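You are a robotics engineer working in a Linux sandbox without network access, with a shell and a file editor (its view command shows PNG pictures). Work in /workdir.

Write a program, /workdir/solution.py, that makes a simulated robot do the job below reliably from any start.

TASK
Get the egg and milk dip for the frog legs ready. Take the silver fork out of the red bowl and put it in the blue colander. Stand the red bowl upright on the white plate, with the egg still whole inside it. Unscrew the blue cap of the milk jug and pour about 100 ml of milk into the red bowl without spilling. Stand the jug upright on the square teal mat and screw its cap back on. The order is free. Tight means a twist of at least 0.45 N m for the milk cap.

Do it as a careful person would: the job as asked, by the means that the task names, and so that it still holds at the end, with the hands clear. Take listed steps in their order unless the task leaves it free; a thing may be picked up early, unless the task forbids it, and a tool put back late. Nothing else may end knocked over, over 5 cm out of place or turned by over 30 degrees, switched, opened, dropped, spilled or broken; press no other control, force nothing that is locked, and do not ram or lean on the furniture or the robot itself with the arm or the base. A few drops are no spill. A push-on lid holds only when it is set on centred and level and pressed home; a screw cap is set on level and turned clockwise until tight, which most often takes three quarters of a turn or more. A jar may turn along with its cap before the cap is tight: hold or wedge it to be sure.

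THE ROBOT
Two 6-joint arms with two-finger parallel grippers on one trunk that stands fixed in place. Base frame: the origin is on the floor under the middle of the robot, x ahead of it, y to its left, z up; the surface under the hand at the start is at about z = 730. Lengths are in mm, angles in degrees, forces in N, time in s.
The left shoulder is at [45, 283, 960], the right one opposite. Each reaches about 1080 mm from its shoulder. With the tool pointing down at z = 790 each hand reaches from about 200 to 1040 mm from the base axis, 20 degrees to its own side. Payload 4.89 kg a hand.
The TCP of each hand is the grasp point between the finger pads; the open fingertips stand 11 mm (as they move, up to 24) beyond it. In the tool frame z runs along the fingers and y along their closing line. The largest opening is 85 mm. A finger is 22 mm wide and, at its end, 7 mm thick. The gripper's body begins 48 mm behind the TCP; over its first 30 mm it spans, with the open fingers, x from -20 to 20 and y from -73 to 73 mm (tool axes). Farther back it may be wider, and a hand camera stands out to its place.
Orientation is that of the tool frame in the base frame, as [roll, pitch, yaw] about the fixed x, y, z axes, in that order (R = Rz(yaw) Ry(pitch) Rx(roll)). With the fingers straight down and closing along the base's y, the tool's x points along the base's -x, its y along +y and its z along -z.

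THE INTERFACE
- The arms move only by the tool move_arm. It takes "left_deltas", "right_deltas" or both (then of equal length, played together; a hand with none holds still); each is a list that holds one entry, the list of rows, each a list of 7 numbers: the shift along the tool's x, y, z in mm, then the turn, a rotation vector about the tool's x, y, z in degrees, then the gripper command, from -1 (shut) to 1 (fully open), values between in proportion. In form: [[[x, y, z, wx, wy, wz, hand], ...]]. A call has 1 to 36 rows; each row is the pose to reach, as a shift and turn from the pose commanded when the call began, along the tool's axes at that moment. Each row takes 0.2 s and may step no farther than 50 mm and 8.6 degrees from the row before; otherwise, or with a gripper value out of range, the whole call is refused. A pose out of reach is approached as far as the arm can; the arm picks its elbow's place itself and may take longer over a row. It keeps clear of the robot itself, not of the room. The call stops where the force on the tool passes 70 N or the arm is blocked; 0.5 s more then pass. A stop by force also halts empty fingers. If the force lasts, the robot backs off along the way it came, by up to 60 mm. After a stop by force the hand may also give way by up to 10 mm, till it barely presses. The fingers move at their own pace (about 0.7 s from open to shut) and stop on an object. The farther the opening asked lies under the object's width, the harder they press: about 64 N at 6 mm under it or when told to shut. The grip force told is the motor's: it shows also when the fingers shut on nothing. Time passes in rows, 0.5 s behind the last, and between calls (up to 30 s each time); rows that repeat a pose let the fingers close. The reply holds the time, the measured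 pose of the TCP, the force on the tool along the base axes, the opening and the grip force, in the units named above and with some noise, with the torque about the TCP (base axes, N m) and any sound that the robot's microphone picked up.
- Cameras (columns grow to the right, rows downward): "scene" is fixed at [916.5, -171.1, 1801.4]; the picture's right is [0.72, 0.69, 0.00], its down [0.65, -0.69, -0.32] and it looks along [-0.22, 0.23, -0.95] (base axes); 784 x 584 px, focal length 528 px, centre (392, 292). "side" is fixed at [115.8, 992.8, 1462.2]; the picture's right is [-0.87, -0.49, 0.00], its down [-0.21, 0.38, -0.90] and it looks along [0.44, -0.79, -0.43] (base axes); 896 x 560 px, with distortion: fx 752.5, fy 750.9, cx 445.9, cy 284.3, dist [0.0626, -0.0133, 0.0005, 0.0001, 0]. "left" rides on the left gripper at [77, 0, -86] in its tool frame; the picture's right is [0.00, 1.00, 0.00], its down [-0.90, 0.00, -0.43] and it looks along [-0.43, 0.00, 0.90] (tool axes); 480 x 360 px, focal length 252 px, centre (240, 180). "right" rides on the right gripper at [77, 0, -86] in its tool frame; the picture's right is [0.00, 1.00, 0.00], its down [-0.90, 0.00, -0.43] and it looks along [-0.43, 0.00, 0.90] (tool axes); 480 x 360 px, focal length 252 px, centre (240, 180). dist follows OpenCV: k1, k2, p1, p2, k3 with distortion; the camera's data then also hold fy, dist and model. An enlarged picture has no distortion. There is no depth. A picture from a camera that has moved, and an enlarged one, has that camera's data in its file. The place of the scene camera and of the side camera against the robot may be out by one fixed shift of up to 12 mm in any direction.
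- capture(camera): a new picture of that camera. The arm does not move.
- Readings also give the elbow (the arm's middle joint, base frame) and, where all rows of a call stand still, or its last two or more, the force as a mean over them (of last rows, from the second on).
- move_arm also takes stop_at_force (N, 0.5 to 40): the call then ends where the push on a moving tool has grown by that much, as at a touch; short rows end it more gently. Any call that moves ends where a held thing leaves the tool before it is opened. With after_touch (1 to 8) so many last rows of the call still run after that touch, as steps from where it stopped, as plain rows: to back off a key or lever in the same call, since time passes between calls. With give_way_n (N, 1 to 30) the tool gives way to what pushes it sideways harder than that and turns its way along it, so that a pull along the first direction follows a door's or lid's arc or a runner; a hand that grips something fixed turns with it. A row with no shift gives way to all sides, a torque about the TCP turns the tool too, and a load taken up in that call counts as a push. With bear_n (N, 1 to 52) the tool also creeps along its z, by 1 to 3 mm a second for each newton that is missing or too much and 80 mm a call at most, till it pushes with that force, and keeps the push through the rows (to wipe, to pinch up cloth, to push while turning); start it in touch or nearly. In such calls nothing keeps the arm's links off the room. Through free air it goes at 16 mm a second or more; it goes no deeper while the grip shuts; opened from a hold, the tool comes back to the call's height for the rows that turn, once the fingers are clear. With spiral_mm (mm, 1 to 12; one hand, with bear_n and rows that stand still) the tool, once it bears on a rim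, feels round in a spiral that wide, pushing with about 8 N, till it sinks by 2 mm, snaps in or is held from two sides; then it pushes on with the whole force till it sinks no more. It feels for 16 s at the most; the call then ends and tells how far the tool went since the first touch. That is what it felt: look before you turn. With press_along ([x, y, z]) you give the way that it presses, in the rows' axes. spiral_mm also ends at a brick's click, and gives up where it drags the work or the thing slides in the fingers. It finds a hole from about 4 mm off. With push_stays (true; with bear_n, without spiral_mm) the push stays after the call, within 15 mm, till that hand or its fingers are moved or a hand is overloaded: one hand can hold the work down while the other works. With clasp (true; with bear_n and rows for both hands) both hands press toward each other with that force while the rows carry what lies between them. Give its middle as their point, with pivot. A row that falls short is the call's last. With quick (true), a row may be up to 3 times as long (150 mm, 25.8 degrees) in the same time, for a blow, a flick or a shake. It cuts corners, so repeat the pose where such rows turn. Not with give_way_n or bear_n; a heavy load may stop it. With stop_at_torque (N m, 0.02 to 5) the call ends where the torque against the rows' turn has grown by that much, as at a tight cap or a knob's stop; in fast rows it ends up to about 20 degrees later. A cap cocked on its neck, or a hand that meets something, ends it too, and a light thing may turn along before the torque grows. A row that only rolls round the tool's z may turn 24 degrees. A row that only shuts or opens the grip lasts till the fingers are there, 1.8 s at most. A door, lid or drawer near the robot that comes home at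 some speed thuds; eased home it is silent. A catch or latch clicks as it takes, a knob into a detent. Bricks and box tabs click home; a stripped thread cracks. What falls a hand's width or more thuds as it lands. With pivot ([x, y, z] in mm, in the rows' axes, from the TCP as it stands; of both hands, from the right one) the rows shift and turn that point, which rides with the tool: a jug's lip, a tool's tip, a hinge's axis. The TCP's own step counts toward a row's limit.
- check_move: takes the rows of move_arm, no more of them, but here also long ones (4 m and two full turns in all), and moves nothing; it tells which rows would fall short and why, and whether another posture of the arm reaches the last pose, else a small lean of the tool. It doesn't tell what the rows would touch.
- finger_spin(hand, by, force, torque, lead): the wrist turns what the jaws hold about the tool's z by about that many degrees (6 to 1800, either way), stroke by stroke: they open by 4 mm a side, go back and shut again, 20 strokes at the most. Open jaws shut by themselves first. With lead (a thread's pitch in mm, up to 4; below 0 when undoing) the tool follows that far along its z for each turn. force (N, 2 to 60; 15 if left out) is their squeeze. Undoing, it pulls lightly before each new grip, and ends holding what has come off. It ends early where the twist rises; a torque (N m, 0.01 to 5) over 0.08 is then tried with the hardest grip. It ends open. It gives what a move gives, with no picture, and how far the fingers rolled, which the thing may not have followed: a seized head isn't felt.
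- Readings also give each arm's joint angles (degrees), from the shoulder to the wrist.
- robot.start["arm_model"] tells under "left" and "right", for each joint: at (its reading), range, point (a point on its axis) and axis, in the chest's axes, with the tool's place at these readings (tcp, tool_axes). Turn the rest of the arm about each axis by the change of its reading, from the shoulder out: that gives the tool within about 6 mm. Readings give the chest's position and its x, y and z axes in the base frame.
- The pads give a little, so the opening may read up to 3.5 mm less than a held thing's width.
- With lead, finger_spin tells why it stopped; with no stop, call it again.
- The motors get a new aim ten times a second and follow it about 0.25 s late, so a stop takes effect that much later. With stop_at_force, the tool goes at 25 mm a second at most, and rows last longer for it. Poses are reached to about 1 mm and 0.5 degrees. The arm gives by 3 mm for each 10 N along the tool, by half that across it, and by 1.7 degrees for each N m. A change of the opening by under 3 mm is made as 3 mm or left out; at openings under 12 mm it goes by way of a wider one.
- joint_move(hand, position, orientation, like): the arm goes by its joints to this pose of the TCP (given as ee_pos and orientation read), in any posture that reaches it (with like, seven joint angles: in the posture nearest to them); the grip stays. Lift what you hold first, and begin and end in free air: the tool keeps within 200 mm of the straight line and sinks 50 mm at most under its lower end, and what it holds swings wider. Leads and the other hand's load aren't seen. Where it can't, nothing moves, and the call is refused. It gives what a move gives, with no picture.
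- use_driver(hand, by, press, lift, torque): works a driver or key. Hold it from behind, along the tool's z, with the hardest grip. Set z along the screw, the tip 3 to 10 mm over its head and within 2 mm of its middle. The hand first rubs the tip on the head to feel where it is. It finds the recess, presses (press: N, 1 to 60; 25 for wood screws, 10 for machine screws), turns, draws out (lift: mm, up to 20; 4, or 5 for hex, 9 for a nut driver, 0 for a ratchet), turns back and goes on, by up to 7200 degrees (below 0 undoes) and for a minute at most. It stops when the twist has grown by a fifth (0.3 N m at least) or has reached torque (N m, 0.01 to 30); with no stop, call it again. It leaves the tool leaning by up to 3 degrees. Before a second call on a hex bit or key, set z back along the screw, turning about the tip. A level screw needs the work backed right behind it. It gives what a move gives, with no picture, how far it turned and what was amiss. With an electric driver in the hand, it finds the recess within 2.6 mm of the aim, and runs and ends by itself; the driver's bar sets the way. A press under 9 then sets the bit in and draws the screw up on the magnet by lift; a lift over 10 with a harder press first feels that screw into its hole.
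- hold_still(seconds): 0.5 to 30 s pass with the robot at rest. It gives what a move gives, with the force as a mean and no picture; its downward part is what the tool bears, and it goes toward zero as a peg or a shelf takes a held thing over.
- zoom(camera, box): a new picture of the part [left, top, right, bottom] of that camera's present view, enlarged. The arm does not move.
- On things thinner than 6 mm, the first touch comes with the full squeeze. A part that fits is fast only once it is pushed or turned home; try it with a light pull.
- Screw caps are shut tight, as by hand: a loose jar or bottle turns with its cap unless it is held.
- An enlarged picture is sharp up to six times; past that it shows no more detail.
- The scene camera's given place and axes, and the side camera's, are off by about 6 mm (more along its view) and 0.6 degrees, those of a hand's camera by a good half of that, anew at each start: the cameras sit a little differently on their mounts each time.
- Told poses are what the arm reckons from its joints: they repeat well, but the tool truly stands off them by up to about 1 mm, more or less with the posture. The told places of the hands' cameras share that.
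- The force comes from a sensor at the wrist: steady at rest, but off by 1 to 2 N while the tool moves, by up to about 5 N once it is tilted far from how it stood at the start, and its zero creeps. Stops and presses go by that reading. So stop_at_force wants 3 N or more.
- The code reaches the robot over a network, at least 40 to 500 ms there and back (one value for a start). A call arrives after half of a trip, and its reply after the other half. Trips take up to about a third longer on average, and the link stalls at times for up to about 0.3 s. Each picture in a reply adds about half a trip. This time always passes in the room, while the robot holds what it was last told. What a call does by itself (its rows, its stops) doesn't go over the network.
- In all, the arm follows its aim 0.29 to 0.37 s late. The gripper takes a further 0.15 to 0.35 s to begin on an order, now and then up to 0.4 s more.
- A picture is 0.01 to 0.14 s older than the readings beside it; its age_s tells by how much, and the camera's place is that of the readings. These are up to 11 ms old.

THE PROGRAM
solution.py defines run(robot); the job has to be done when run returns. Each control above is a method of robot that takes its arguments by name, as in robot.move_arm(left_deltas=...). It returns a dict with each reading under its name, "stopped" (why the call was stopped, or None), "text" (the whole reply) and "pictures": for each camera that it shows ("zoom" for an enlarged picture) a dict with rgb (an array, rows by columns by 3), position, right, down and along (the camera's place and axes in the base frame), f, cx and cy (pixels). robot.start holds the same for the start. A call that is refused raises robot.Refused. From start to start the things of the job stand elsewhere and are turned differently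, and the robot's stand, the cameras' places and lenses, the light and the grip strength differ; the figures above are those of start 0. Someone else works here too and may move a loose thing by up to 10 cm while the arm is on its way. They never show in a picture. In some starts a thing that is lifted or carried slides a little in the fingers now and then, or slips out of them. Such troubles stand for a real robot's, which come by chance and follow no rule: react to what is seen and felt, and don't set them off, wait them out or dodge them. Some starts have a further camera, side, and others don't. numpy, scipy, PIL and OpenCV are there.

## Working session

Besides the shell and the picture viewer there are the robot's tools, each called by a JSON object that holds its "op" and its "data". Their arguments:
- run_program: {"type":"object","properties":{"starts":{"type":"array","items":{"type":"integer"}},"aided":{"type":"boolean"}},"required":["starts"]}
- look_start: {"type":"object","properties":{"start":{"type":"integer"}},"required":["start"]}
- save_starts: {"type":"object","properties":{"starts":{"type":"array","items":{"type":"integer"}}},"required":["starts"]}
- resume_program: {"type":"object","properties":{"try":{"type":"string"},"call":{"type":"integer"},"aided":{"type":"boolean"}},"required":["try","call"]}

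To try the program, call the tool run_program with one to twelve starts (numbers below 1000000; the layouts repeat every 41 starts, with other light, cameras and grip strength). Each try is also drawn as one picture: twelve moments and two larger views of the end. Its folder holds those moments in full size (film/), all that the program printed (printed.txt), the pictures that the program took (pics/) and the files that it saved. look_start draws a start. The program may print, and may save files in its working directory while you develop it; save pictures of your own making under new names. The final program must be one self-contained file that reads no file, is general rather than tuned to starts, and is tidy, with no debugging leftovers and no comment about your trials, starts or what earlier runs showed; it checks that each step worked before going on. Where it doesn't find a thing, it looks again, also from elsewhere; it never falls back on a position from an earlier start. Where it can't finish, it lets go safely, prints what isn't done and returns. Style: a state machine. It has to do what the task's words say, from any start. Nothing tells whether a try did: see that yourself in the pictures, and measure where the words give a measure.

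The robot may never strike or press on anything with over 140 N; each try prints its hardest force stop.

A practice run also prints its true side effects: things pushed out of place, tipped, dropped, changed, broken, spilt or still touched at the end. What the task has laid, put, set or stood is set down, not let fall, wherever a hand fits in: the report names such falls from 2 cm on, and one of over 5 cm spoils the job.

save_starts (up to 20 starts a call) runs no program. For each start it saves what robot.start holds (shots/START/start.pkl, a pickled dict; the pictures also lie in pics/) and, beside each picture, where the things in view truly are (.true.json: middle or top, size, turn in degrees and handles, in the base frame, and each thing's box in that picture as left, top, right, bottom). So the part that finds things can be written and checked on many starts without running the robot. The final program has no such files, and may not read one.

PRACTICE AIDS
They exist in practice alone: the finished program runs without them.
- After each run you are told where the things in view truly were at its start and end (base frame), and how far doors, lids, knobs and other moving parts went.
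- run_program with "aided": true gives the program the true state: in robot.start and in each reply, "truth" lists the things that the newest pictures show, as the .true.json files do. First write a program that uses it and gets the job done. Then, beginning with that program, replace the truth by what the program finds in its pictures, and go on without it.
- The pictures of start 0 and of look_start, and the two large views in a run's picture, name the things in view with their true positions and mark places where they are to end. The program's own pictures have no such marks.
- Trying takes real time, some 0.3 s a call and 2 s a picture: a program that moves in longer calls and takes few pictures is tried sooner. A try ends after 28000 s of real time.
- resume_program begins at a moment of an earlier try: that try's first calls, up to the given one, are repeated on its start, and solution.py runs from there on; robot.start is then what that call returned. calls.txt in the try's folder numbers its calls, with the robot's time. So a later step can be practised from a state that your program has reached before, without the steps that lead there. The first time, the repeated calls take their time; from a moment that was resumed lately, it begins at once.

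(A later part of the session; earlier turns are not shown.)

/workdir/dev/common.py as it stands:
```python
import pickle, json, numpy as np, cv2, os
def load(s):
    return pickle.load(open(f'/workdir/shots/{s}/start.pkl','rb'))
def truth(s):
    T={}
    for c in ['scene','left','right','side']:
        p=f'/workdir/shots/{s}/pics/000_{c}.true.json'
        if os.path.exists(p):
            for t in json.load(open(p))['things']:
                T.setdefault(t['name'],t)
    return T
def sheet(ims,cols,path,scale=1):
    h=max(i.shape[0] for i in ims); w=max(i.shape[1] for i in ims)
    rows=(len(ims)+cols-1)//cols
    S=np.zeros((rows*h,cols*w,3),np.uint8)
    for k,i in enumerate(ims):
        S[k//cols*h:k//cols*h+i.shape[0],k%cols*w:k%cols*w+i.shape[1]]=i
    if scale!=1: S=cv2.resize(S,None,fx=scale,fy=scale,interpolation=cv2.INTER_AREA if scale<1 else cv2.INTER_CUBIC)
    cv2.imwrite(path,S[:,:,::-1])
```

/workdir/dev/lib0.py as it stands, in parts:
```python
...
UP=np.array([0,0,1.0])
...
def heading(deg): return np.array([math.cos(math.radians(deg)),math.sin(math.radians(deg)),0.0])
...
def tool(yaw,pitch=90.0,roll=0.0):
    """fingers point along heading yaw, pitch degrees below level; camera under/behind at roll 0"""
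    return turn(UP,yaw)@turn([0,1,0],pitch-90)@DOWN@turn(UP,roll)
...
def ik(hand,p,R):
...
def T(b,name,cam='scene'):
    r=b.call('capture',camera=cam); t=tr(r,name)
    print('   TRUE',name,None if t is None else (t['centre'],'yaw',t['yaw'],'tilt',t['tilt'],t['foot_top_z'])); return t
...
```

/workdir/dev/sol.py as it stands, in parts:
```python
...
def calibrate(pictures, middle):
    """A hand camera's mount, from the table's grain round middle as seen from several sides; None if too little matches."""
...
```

View /workdir/v/a.png

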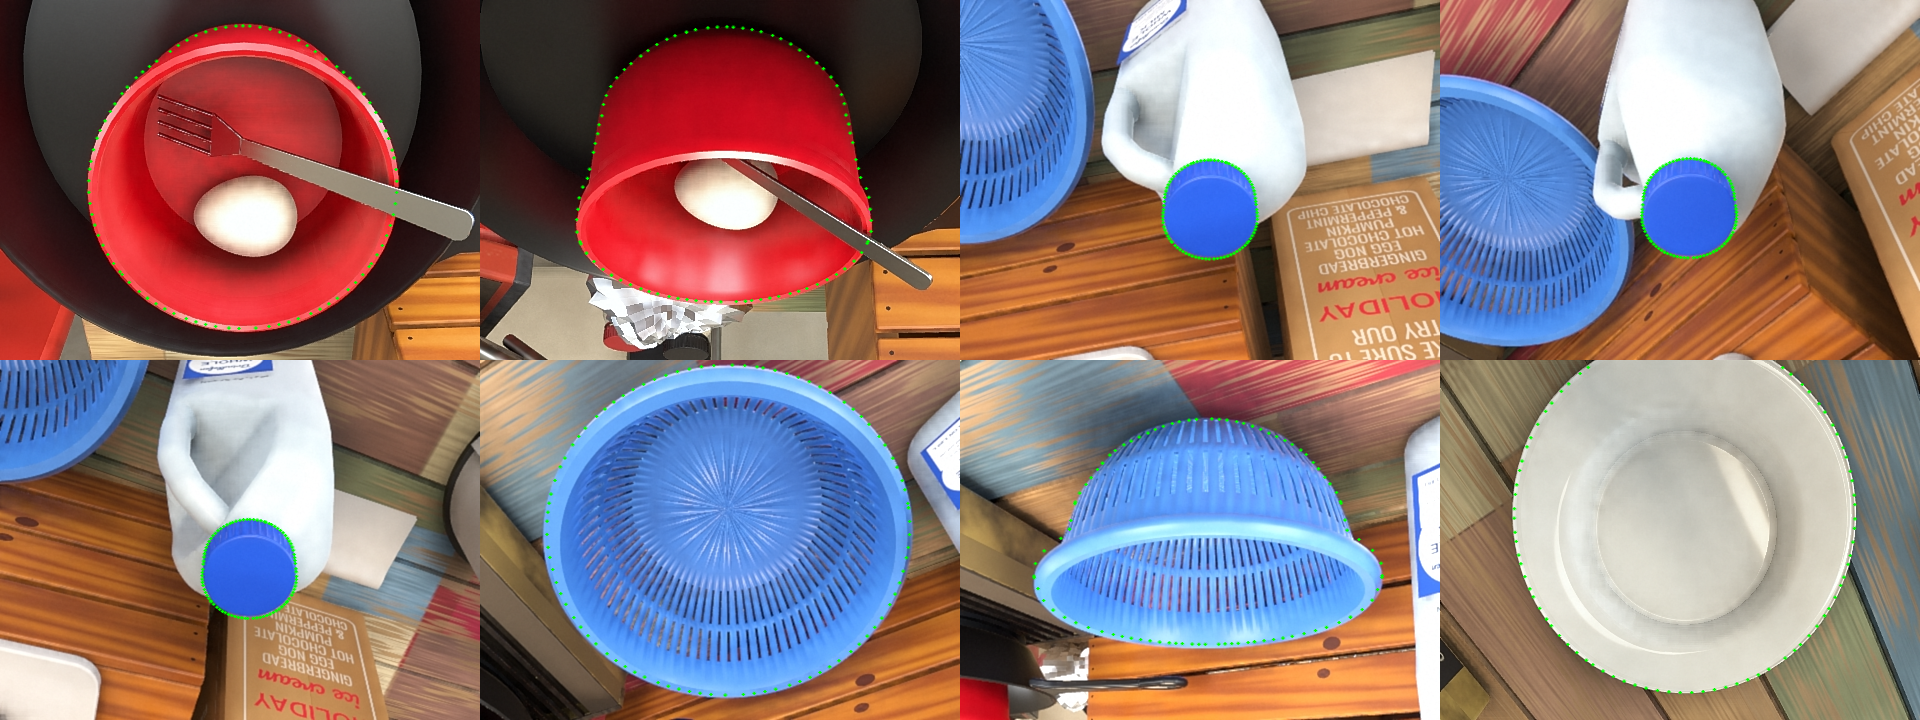

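```bash
cd /workdir/dev; cat > t6.py <<'E'
from sol import *
import pickle
for s in (0,5,9):
    out,tr=pickle.load(open(f'../runs/012_start{s}/views.pkl','rb')); T={t['name']:t for t in tr}
    M={h:calibrate([p for t,hh,p,_ in out if t=='cal' and hh==h],np.array([480.,y,730])) for h,y in(('left',250),('right',-250))}
    for h in M:
        if M[h]: print(s,h,M[h].p.round(1),Rotation.from_matrix(M[h].R).as_rotvec(degrees=True).round(2))
    for tag,h,p,(pp,R) in out:
        print('  ',tag,h,round(p['f'],1),round(p['cx'],1),round(p['cy'],1),p['rgb'].shape,(R.T@(np.array(p['position'])-pp)).round(1),[k for k in p if k not in('rgb','position','right','down','along','f','cx','cy')]) if tag in('jug','col') or (tag=='cal' and pp[1]>400) else None
    print(T['milk cap'] if 'milk cap' in T else None, T['colander']['size'])
E
python3 t6.py
```

```text
0 left [-0.9  3.8  1.2] [-0.21 -0.09 -0.03]
   jug left 570.6 237.7 362.3 (360, 480, 3) [ 78.4  -0.7 -86. ] ['age_s']
   jug left 570.6 237.7 366.8 (360, 480, 3) [ 78.3  -1.7 -86. ] ['age_s']
   jug left 570.6 242.3 366.8 (360, 480, 3) [ 78.5   0.2 -85.8] ['age_s']
   col left 501.3 239.0 342.1 (360, 480, 3) [ 78.2  -0.8 -85.6] ['age_s']
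   col left 556.6 241.1 357.8 (360, 480, 3) [ 77.8  -0.6 -86.6] ['age_s']
{'name': 'milk cap', 'centre': [856.0, 282.0, 973.0], 'size': [43.0, 43.0, 15.0], 'yaw': -66.0, 'tilt': 0, 'foot_top_z': [966.0, 981.0]} [234.0, 228.0, 100.0]
5 left [-2.3  0.1  0. ] [-0.08 -0.13 -0.01]
5 right [-1.1  0.9  0.3] [-0.1  -0.09 -0.03]
   jug left 567.1 245.6 364.5 (360, 480, 3) [ 77.5   0.7 -86. ] ['age_s']
   jug left 570.6 242.3 364.5 (360, 480, 3) [ 77.9   0.8 -85.9] ['age_s']
   jug left 570.6 242.3 366.8 (360, 480, 3) [ 76.7   1.3 -85.7] ['age_s']
   col left 499.9 244.0 341.7 (360, 480, 3) [ 77.8   1.  -85.9] ['age_s']
   col left 554.9 242.2 361.7 (360, 480, 3) [ 77.4   1.2 -86.1] ['age_s']
{'name': 'milk cap', 'centre': [856.0, 232.0, 973.0], 'size': [43.0, 43.0, 15.0], 'yaw': -66.0, 'tilt': 0, 'foot_top_z': [966.0, 981.0]} [234.0, 228.0, 100.0]
9 left [-0.   2.7  1. ] [-0.29  0.01  0.02]
9 right [-1.  -2.  -0.9] [ 0.21 -0.06 -0.02]
   jug left 567.1 244.5 364.5 (360, 480, 3) [ 77.9   1.4 -85.7] ['age_s']
   jug left 567.1 242.2 366.8 (360, 480, 3) [ 77.9   0.5 -85.7] ['age_s']
   jug left 567.1 242.2 364.5 (360, 480, 3) [ 76.7   1.3 -85.3] ['age_s']
   col left 499.9 244.0 343.6 (360, 480, 3) [ 77.7   0.7 -86.1] ['age_s']
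   col left 552.4 241.1 359.7 (360, 480, 3) [ 77.5   0.9 -86.2] ['age_s']
{'name': 'milk cap', 'centre': [906.0, 232.0, 973.0], 'size': [43.0, 43.0, 15.0], 'yaw': -66.0, 'tilt': 0, 'foot_top_z': [966.0, 981.0]} [234.0, 228.0, 100.0]
```

```bash
cd /workdir/dev; cat > t7.py <<'E'
from lib0 import *
from common import *
for s in range(41):
    T=truth(s); S=load(s)
    P=T['dinner plate']['centre']; M=[t for n,t in T.items() if 'mat' in n][0]; J=T['milk jug']; F=[t for n,t in T.items() if 'fork' in n][0]
    A=np.array([*M['centre'][:2],734.]); best=None
    for yaw in range(0,100,5):
        R=tool(yaw,40); p=A-50*heading(yaw)+182*UP-5*R[:,2]+100*UP
        q=ik('right',p,R)
        if q is not None and (best is None or abs(q[4]-90)<abs(best[1][4]-90)): best=(yaw,q)
    print(s,'plate',P[:2],'mat',M['centre'][:2],M['yaw'],'jug',J['centre'][:2],J['yaw'],'fork',F['yaw'],F['tilt'],None if best is None else (best[0],best[1].round().astype(int).tolist()),np.round(S['left_ee_pos']).tolist(),round(S['pictures']['left']['f']))
E
python3 t7.py
```

```text
Traceback (most recent call last):
  File "/workdir/dev/t7.py", line 5, in <module>
    P=T['dinner plate']['centre']; M=[t for n,t in T.items() if 'mat' in n][0]; J=T['milk jug']; F=[t for n,t in T.items() if 'fork' in n][0]
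                                     ~~~~~~~~~~~~~~~~~~~~~~~~~~~~~~~~~~~~~~^^^
IndexError: list index out of range
```

```bash
cd /workdir; ls runs; ls runs/009_start0/pics | grep png | tr '\n' ' '; ls runs/010_start0/pics | grep png | tr '\n' ' '; cd runs/009_start0/pics; /workdir/dev/sh a 4 1 $(ls *_zoom.png | tail -14 | head -12)
```

```text
004_start0
005_start0
006_start0
007_start0
008_start0
009_start0
010_start0
011_start0
011_start1
011_start123
011_start2
011_start3
011_start4
011_start41
011_start5
011_start6
011_start7
011_start82
011_start9
012_start0
012_start5
012_start9
109_side.png 118_left.png 119_scene.png 126_zoom.png 133_zoom.png 139_zoom.png 146_zoom.png 152_zoom.png 159_zoom.png 165_zoom.png 172_zoom.png 178_zoom.png 183_zoom.png 189_zoom.png 194_zoom.png 197_zoom.png 199_zoom.png 206_scene.png 208_left.png 210_left.png 211_scene.png 213_scene.png 216_side.png 219_side.png 234_left.png 235_left.png 236_zoom.png 
```

View /workdir/v/a.png

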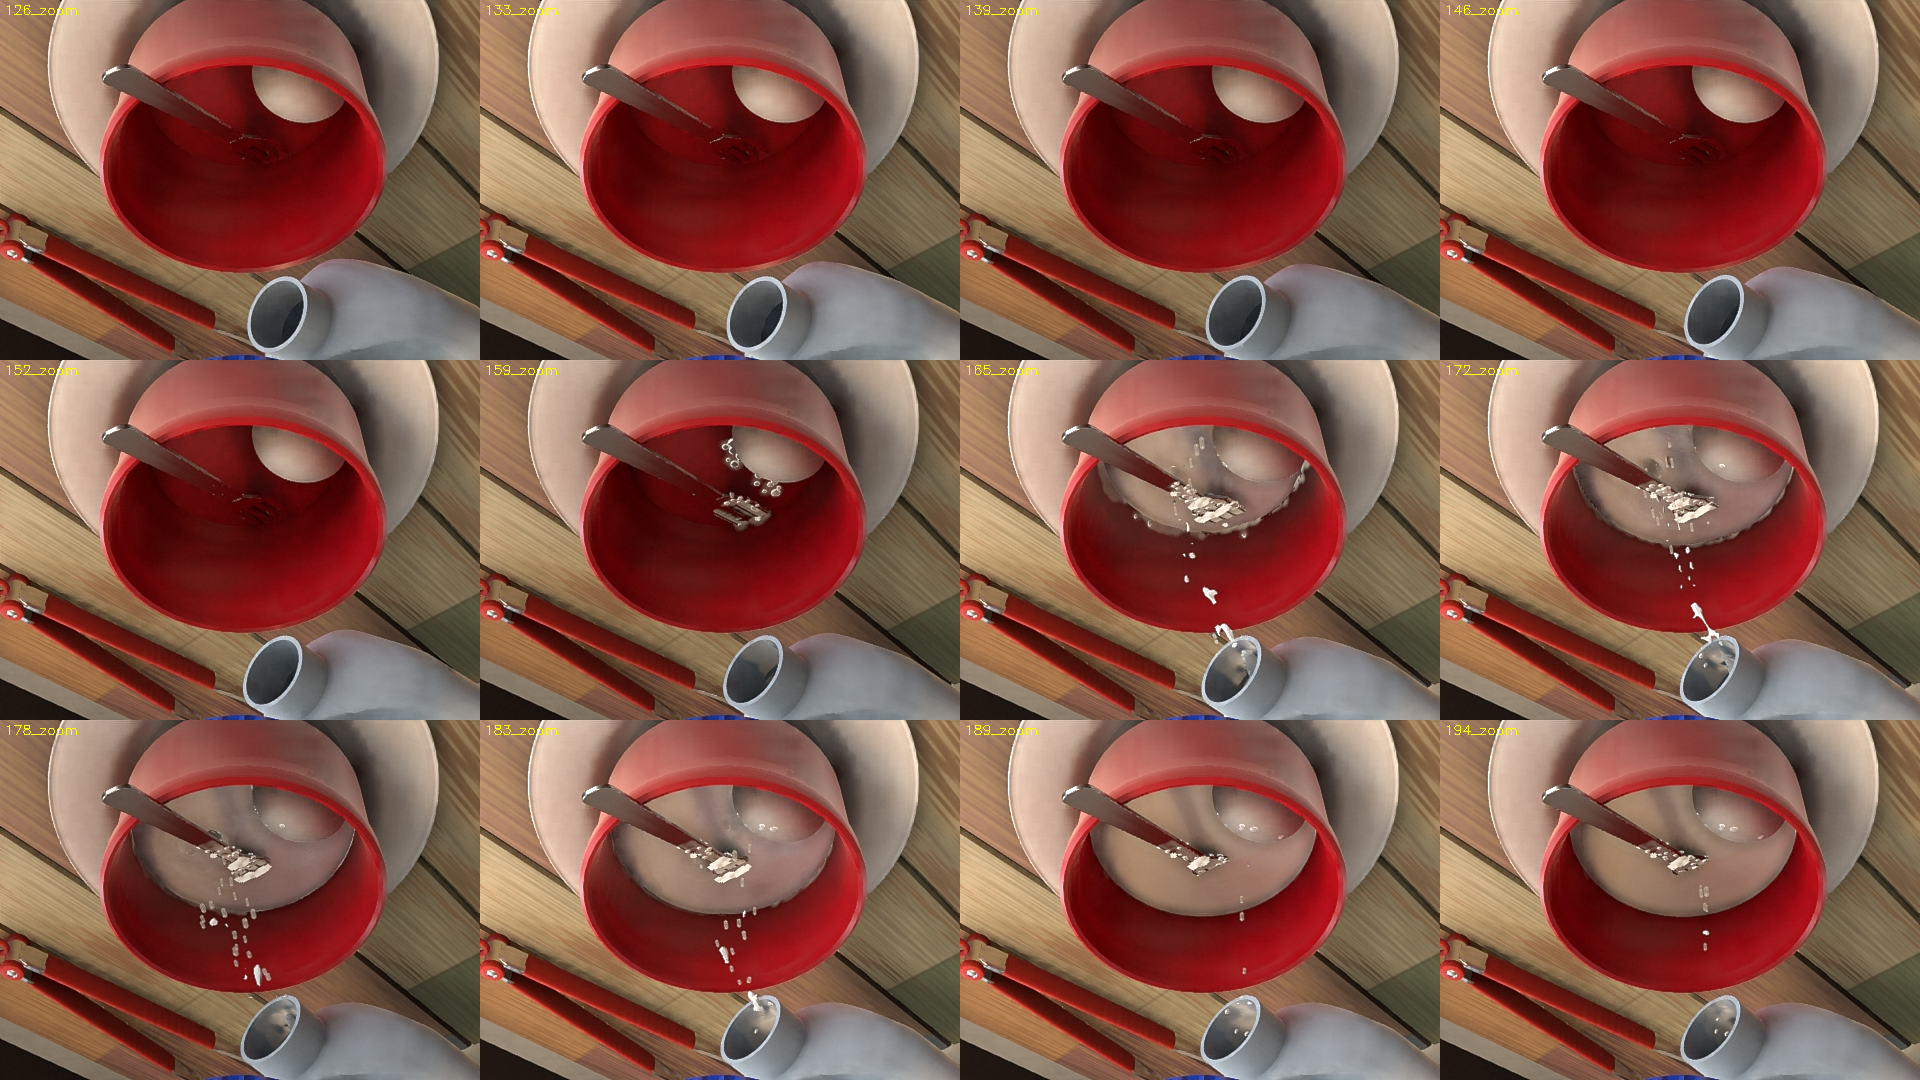

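```bash
cd /workdir/dev; python3 - <<'E'
from common import *
print(list(truth(0)))
print(open('/workdir/shots/0/pics/000_scene.true.json').read()[-700:])
E
```

```text
['fork', 'colander', 'red bowl', 'dinner plate', 'milk jug', 'silicone trivet', 'milk cap', 'heat knob', 'dial', 'cast iron skillet']
0], "yaw": -66.0, "tilt": 0, "foot_top_z": [966.0, 981.0], "box": [538, 226, 565, 252]}, {"name": "heat knob", "centre": [585.0, -390.0, 772.0], "handles": [[581.0, -390.0, 772.0]], "moves": "turns", "axis": [1.0, 0.0, 0.0], "pivot": [600.0, -390.0, 772.0], "now": 0.0, "shut_open": [0.0, 240.0], "box": [178, 421, 195, 436]}, {"name": "dial", "centre": [510.0, 450.0, 778.0], "moves": "turns", "axis": [0.0, 0.0, -1.0], "pivot": [510.0, 450.0, 769.0], "now": 0.0, "shut_open": [0.0, 355.0], "box": [438, 117, 466, 145]}, {"name": "cast iron skillet", "centre": [857.0, -179.0, 844.0], "size": [440.0, 262.0, 52.0], "yaw": 73.0, "tilt": 0, "foot_top_z": [818.0, 870.0], "box": [246, 380, 474, 548]}]}
```

```bash
cd /workdir/dev; sed -i "s/if 'mat' in n/if 'trivet' in n/" t7.py; python3 t7.py
```

```text
0 plate [461.0, -262.0] mat [578.0, 98.0] 120.0 jug [856.0, 282.0] -66.0 fork 85.0 34 (35, [34, 18, 115, 183, 89, -1]) [508.0, 236.0, 1166.0] 252
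1 plate [416.0, 60.0] mat [662.0, 110.0] -80.0 jug [906.0, 182.0] -66.0 fork 85.0 34 (30, [32, 26, 103, 179, 92, 2]) [514.0, 223.0, 1201.0] 252
2 plate [360.0, 152.0] mat [576.0, 60.0] -17.0 jug [856.0, 282.0] -66.0 fork 85.0 34 (30, [33, 15, 119, 184, 92, 2]) [480.0, 288.0, 1236.0] 252
3 plate [466.0, -193.0] mat [611.0, 33.0] 171.0 jug [956.0, 132.0] -66.0 fork 85.0 34 (30, [28, 15, 118, 184, 88, -1]) [530.0, 183.0, 1170.0] 252
4 plate [371.0, -207.0] mat [535.0, 186.0] 99.0 jug [906.0, 182.0] -66.0 fork 85.0 34 (40, [43, 22, 109, 181, 92, 2]) [528.0, 189.0, 1166.0] 252
5 plate [427.0, -144.0] mat [397.0, 162.0] 37.0 jug [856.0, 232.0] -66.0 fork 85.0 34 (50, [48, 11, 125, 185, 88, -2]) [518.0, 215.0, 1213.0] 252
6 plate [368.0, -95.0] mat [588.0, 153.0] -12.0 jug [856.0, 232.0] -66.0 fork 85.0 34 (35, [39, 23, 107, 180, 93, 2]) [495.0, 263.0, 1211.0] 252
7 plate [372.0, -43.0] mat [412.0, 198.0] -123.0 jug [856.0, 232.0] -66.0 fork 85.0 34 (50, [49, 15, 119, 184, 89, -1]) [525.0, 196.0, 1195.0] 252
8 plate [474.0, -121.0] mat [709.0, 223.0] -125.0 jug [906.0, 132.0] -66.0 fork 85.0 34 (35, [37, 38, 82, 170, 91, 1]) [568.0, 230.0, 1151.0] 252
9 plate [433.0, -73.0] mat [366.0, 206.0] -168.0 jug [906.0, 232.0] -66.0 fork 85.0 34 (55, [52, 13, 121, 185, 87, -2]) [501.0, 251.0, 1142.0] 252
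10 plate [439.0, 30.0] mat [608.0, 228.0] -76.0 jug [856.0, 332.0] -66.0 fork 85.0 34 (40, [41, 31, 95, 176, 91, 1]) [472.0, 302.0, 1226.0] 252
11 plate [376.0, -131.0] mat [426.0, 235.0] 132.0 jug [856.0, 232.0] -66.0 fork 85.0 34 (50, [51, 20, 112, 182, 91, 0]) [504.0, 246.0, 1215.0] 252
12 plate [497.0, 95.0] mat [425.0, 308.0] -177.0 jug [906.0, 232.0] -66.0 fork 85.0 34 (55, [53, 27, 102, 178, 89, -1]) [491.0, 268.0, 1211.0] 252
13 plate [369.0, -60.0] mat [511.0, 136.0] -37.0 jug [906.0, 232.0] -66.0 fork 85.0 34 (40, [40, 16, 118, 184, 90, 0]) [555.0, 305.0, 1147.0] 252
14 plate [493.0, -281.0] mat [534.0, -67.0] 67.0 jug [906.0, 132.0] -66.0 fork 85.0 34 (25, [23, 0, 137, 187, 88, -2]) [454.0, 136.0, 1190.0] 252
15 plate [562.0, -64.0] mat [412.0, 141.0] 5.0 jug [956.0, 232.0] -66.0 fork 85.0 34 (45, [47, 10, 126, 186, 91, 1]) [506.0, 241.0, 1217.0] 252
16 plate [474.0, -348.0] mat [373.0, 155.0] 98.0 jug [856.0, 232.0] -66.0 fork 85.0 34 (50, [49, 9, 127, 186, 90, 0]) [530.0, 181.0, 1174.0] 252
17 plate [458.0, -256.0] mat [494.0, 245.0] -104.0 jug [856.0, 232.0] -66.0 fork 85.0 34 (45, [48, 25, 104, 179, 92, 2]) [513.0, 227.0, 1154.0] 252
18 plate [461.0, -89.0] mat [680.0, 433.0] -2.0 jug [856.0, 282.0] -66.0 fork 85.0 34 (45, [47, 58, 44, 153, 92, 1]) [475.0, 298.0, 1226.0] 252
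19 plate [543.0, 78.0] mat [402.0, 285.0] -173.0 jug [856.0, 232.0] -66.0 fork 85.0 34 (55, [54, 23, 107, 180, 89, -1]) [523.0, 201.0, 1185.0] 252
20 plate [328.0, 0.0] mat [513.0, 274.0] 139.0 jug [856.0, 282.0] -66.0 fork 85.0 34 (50, [47, 28, 99, 177, 87, -2]) [494.0, 265.0, 1162.0] 252
21 plate [372.0, -88.0] mat [705.0, 204.0] 0.0 jug [856.0, 182.0] -66.0 fork 85.0 34 (35, [36, 36, 85, 172, 90, 0]) [450.0, 149.0, 1204.0] 252
22 plate [550.0, -208.0] mat [693.0, 159.0] 175.0 jug [956.0, 282.0] -66.0 fork 85.0 34 (35, [33, 31, 94, 175, 88, -1]) [554.0, 228.0, 1152.0] 252
23 plate [465.0, -248.0] mat [424.0, 9.0] 99.0 jug [856.0, 132.0] -66.0 fork 85.0 34 (35, [37, -3, 140, 187, 91, 1]) [455.0, 133.0, 1220.0] 252
24 plate [402.0, -122.0] mat [359.0, 139.0] 19.0 jug [856.0, 232.0] -66.0 fork 85.0 34 (50, [49, 6, 130, 187, 90, 0]) [609.0, 298.0, 1157.0] 252
25 plate [386.0, -44.0] mat [518.0, 222.0] 11.0 jug [856.0, 282.0] -66.0 fork 85.0 34 (45, [45, 24, 106, 180, 90, 0]) [522.0, 204.0, 1174.0] 252
26 plate [463.0, -226.0] mat [593.0, 50.0] -36.0 jug [856.0, 132.0] -66.0 fork 85.0 34 (30, [31, 15, 119, 184, 91, 1]) [459.0, 119.0, 1174.0] 252
27 plate [472.0, -136.0] mat [407.0, 112.0] 148.0 jug [856.0, 232.0] -66.0 fork 85.0 34 (45, [45, 6, 130, 186, 90, 0]) [529.0, 186.0, 1190.0] 252
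28 plate [473.0, -103.0] mat [649.0, 97.0] 71.0 jug [956.0, 232.0] -66.0 fork 85.0 34 (30, [32, 24, 106, 180, 92, 1]) [573.0, 231.0, 1138.0] 252
29 plate [461.0, -125.0] mat [491.0, 210.0] -176.0 jug [906.0, 182.0] -66.0 fork 85.0 34 (45, [46, 21, 110, 181, 91, 0]) [514.0, 224.0, 1204.0] 252
30 plate [357.0, -121.0] mat [522.0, 253.0] 73.0 jug [856.0, 232.0] -66.0 fork 85.0 34 (45, [47, 27, 101, 178, 91, 1]) [501.0, 252.0, 1136.0] 252
31 plate [420.0, -103.0] mat [478.0, 237.0] 15.0 jug [856.0, 232.0] -66.0 fork 85.0 34 (50, [47, 23, 108, 180, 87, -2]) [495.0, 262.0, 1210.0] 252
32 plate [517.0, -192.0] mat [423.0, 81.0] -175.0 jug [956.0, 132.0] -66.0 fork 85.0 34 (40, [43, 5, 132, 187, 92, 2]) [441.0, 174.0, 1229.0] 252
33 plate [433.0, -5.0] mat [683.0, 275.0] -173.0 jug [856.0, 232.0] -66.0 fork 85.0 34 (40, [40, 40, 78, 168, 90, 0]) [445.0, 163.0, 1208.0] 252
34 plate [474.0, -305.0] mat [432.0, 128.0] -93.0 jug [856.0, 232.0] -66.0 fork 85.0 34 (45, [44, 10, 126, 186, 89, -1]) [508.0, 237.0, 1169.0] 252
35 plate [447.0, 18.0] mat [439.0, 230.0] 175.0 jug [906.0, 282.0] -66.0 fork 85.0 34 (50, [49, 20, 112, 182, 89, 0]) [634.0, 330.0, 1139.0] 252
36 plate [569.0, -243.0] mat [605.0, 19.0] -105.0 jug [956.0, 132.0] -66.0 fork 85.0 34 (30, [27, 14, 121, 184, 87, -2]) [456.0, 132.0, 1190.0] 252
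37 plate [464.0, 26.0] mat [636.0, 340.0] 49.0 jug [956.0, 332.0] -66.0 fork 85.0 34 (45, [45, 43, 73, 166, 90, 0]) [522.0, 305.0, 1179.0] 252
38 plate [497.0, -92.0] mat [360.0, 182.0] 135.0 jug [906.0, 282.0] -66.0 fork 85.0 34 (50, [53, 11, 124, 185, 92, 2]) [496.0, 262.0, 1216.0] 252
39 plate [364.0, -51.0] mat [633.0, 339.0] -75.0 jug [856.0, 232.0] -66.0 fork 85.0 34 (45, [45, 43, 74, 167, 90, 0]) [550.0, 301.0, 1137.0] 252
40 plate [422.0, -125.0] mat [495.0, 213.0] 157.0 jug [856.0, 182.0] -66.0 fork 85.0 34 (45, [46, 22, 109, 181, 91, 0]) [506.0, 242.0, 1146.0] 252
```

```bash
cd /workdir/dev; python3 - <<'E'
from common import *
for s in (0,1,2,3,10,20,33,45,59):
    S=load(s); print(s,S['chest position'],np.round(S['chest axes'],3).tolist(),S['pictures']['scene']['position'],round(S['pictures']['scene']['f']),S['pictures']['left']['f'],S['pictures']['right']['f'],list(S['pictures']))
print([k for k in S])
E
cat /workdir/runs/010_start0/printed.txt | cut -c1-260; cd /workdir/runs/010_start0/pics; /workdir/dev/sh a 3 1 206_scene.png 208_left.png 210_left.png 234_left.png 235_left.png 236_zoom.png
```

```text
0 [-0.1, -0.3, 960.1] [[1.0, -0.0, 0.0], [0.0, 1.0, 0.0], [0.0, 0.0, 1.0]] [ 916.5 -171.1 1801.4] 528 252.0 252.0 ['scene', 'right', 'left', 'side']
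1 [0.1, 0.1, 960.0] [[1.0, -0.0, 0.0], [0.0, 1.0, 0.0], [0.0, 0.0, 1.0]] [ 887.2 -277.  1828.8] 474 252.0 252.0 ['scene', 'right', 'left', 'side']
2 [0.2, -0.1, 960.0] [[1.0, 0.0, 0.0], [0.0, 1.0, 0.0], [0.0, 0.0, 1.0]] [ 748.7   14.  1881.3] 510 252.0 252.0 ['scene', 'right', 'left', 'side']
3 [-0.0, -0.1, 959.9] [[1.0, 0.0, 0.0], [0.0, 1.0, 0.0], [0.0, 0.0, 1.0]] [ 999.8   13.2 1825.9] 564 252.0 252.0 ['scene', 'right', 'left', 'side']
10 [-0.1, 0.0, 960.1] [[1.0, -0.0, 0.0], [0.0, 1.0, 0.0], [0.0, 0.0, 1.0]] [ 752.4  257.3 1825.9] 512 252.0 252.0 ['scene', 'right', 'left', 'side']
20 [0.0, 0.2, 959.9] [[1.0, 0.0, 0.0], [0.0, 1.0, 0.0], [0.0, 0.0, 1.0]] [ 594.7  -57.7 1893.9] 585 252.0 252.0 ['scene', 'right', 'left', 'side']
33 [0.2, -0.0, 960.0] [[1.0, 0.0, 0.0], [0.0, 1.0, 0.0], [0.0, 0.0, 1.0]] [ 677.5  -83.7 1870.8] 529 252.0 252.0 ['scene', 'right', 'left', 'side']
45 [0.1, 0.0, 959.9] [[1.0, -0.0, 0.0], [0.0, 1.0, 0.0], [0.0, 0.0, 1.0]] [ 912.4  -20.6 1854.4] 626 252.0 252.0 ['scene', 'right', 'left', 'side']
59 [-0.1, -0.2, 959.9] [[1.0, 0.0, 0.0], [0.0, 1.0, 0.0], [0.0, 0.0, 1.0]] [ 901.4  364.5 1830.2] 650 252.0 252.0 ['scene', 'right', 'left', 'side']
['stopped', 'text', 'time', 'left_ee_pos', 'left_orientation', 'left_ft_force', 'left_moment', 'left_grip_width', 'left_gripper_force', 'left_joint angles', 'left_elbow', 'right_ee_pos', 'right_orientation', 'right_ft_force', 'right_moment', 'right_grip_width', 'right_gripper_force', 'right_joint angles', 'right_elbow', 'chest position', 'chest axes', 'pictures', 'arm_model']
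STOP right stopped in row 12 (right hand): the force on the tool changed by as much as was asked; the commanded pose now lies on the row's line, as far along as the tool got
 t 355.9 right [559.9, 47.2, 920.1] [-179.6, 50.0, -110.8] F [-1.1 -2.5 -1.2] M [0.27, -0.14, 0.02] w 15.7 63.9 q [19.4, 28.2, 0.0, 116.6, 182.7, 54.4, -37.1] stopped in row 12 (right hand): the force on the tool changed by as much as was asked; the commanded 
   TRUE milk jug ([576.0, 97.0, 858.0], 'yaw', -64.0, 'tilt', 0, [734.0, 982.0])
   TRUE milk cap ([576.0, 97.0, 992.0], 'yaw', -104.0, 'tilt', 0, [984.0, 999.0])
STOP left stopped in row 16 (left hand): the force on the tool changed by as much as was asked; the commanded pose now lies on the row's line, as far along as the tool got
 t 367.3 left [576.5, 97.2, 994.7] [-179.8, 0.0, -120.0] F [0.5 0.6 1. ] M [0.08, -0.01, -0.01] w 42.8 63.2 q [19.3, 16.9, 0.0, 92.5, 109.6, 90.0, 79.3] stopped in row 16 (left hand): the force on the tool changed by as much as was asked; the commanded pose no
   >> ["stopped in row 16 (left hand): the force on the tool changed by as much as was asked; the commanded pose now lies on the row's line, as far along as the tool got"]
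   TRUE milk cap ([577.0, 97.0, 981.0], 'yaw', -104.0, 'tilt', 0, [973.0, 988.0])
   >> ['fingers rolled: 252.0', 'strokes: 4', 'stopped: the twist at the wrist rose to the torque asked for']
spin t 396.9 left [577.0, 96.4, 993.1] [-179.4, 0.7, 144.4] F [ 0.03 -0.34  0.38] M [0.01, -0.03, 0.0] w 63.6 0.0 q [19.1, 16.9, 0.0, 92.9, 110.3, 89.3, -16.5] the twist at the wrist rose to the torque asked for 
 t 396.9 right [560.0, 46.8, 920.3] [-179.7, 50.0, -110.8] F [-1.   -2.13 -0.79] M [0.5, -0.16, 0.06] w 15.7 64.0 q [19.3, 28.2, 0.0, 116.6, 182.5, 54.3, -37.2] the twist at the wrist rose to the torque asked for 
   TRUE milk cap ([580.0, 94.0, 978.0], 'yaw', -20.0, 'tilt', 1, [970.0, 986.0])
grip t 399.4 left [576.9, 96.2, 993.3] [-179.4, 0.7, 144.4] F [-0.44 -0.22  0.53] M [0.0, -0.02, 0.0] w 42.8 62.1 q [19.0, 16.8, 0.0, 92.9, 110.3, 89.2, -16.5]  
STOP left stopped in row 4 (left hand): the torque grew by the amount asked; the commanded pose is now the measured one
 t 400.9 left [577.4, 96.2, 993.6] [-179.2, 0.7, 143.4] F [ 0.3 -0.1  1.4] M [0.0, -0.02, 0.09] w 42.8 62.3 q [19.0, 16.9, 0.0, 92.8, 110.1, 89.0, -17.6] stopped in row 4 (left hand): the torque grew by the amount asked; the commanded pose is now the measured 
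 t 400.9 right [559.7, 46.7, 920.8] [-179.8, 49.8, -111.8] F [-1.8 -2.4 -2.7] M [0.29, -0.21, -0.08] w 15.7 63.6 q [19.6, 28.0, 0.0, 116.7, 183.0, 55.2, -36.1] stopped in row 4 (left hand): the torque grew by the amount asked; the commanded pose is now the mea
   >> ['stopped in row 4 (left hand): the torque grew by the amount asked; the commanded pose is now the measured one']
   TRUE milk cap ([581.0, 93.0, 978.0], 'yaw', -21.0, 'tilt', 1, [970.0, 986.0])
STOP left stopped in row 13 (left hand): the force on the tool changed by as much as was asked; the commanded pose now lies on the row's line, as far along as the tool got
 t 431.1 left [575.5, 605.0, 1007.7] [-180.0, 0.0, 179.7] F [-0.3 -0.7  1.6] M [0.07, -0.01, 0.0] w 42.8 63.0 q [-33.9, 8.3, 0.0, 101.2, 109.5, 90.0, -34.2] stopped in row 13 (left hand): the force on the tool changed by as much as was asked; the commanded pos
Traceback (most recent call last):
  File "solution.py", line 126, in run
    b.look(h); b.zoomat(h,[500,620,750],60); b.zoomat('scene',[500,620,750],60)
                                             ~~~~~~~~^^^^^^^^^^^^^^^^^^^^^^^^^^
  File "solution.py", line 65, in zoomat
    pic=s.look(cam) if cam in('left','right') else s.r.start['pictures'][cam]
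                                                   ~~~~~~~~~~~~~~~~~~~~~^^^^^
KeyError: 'scene'
```

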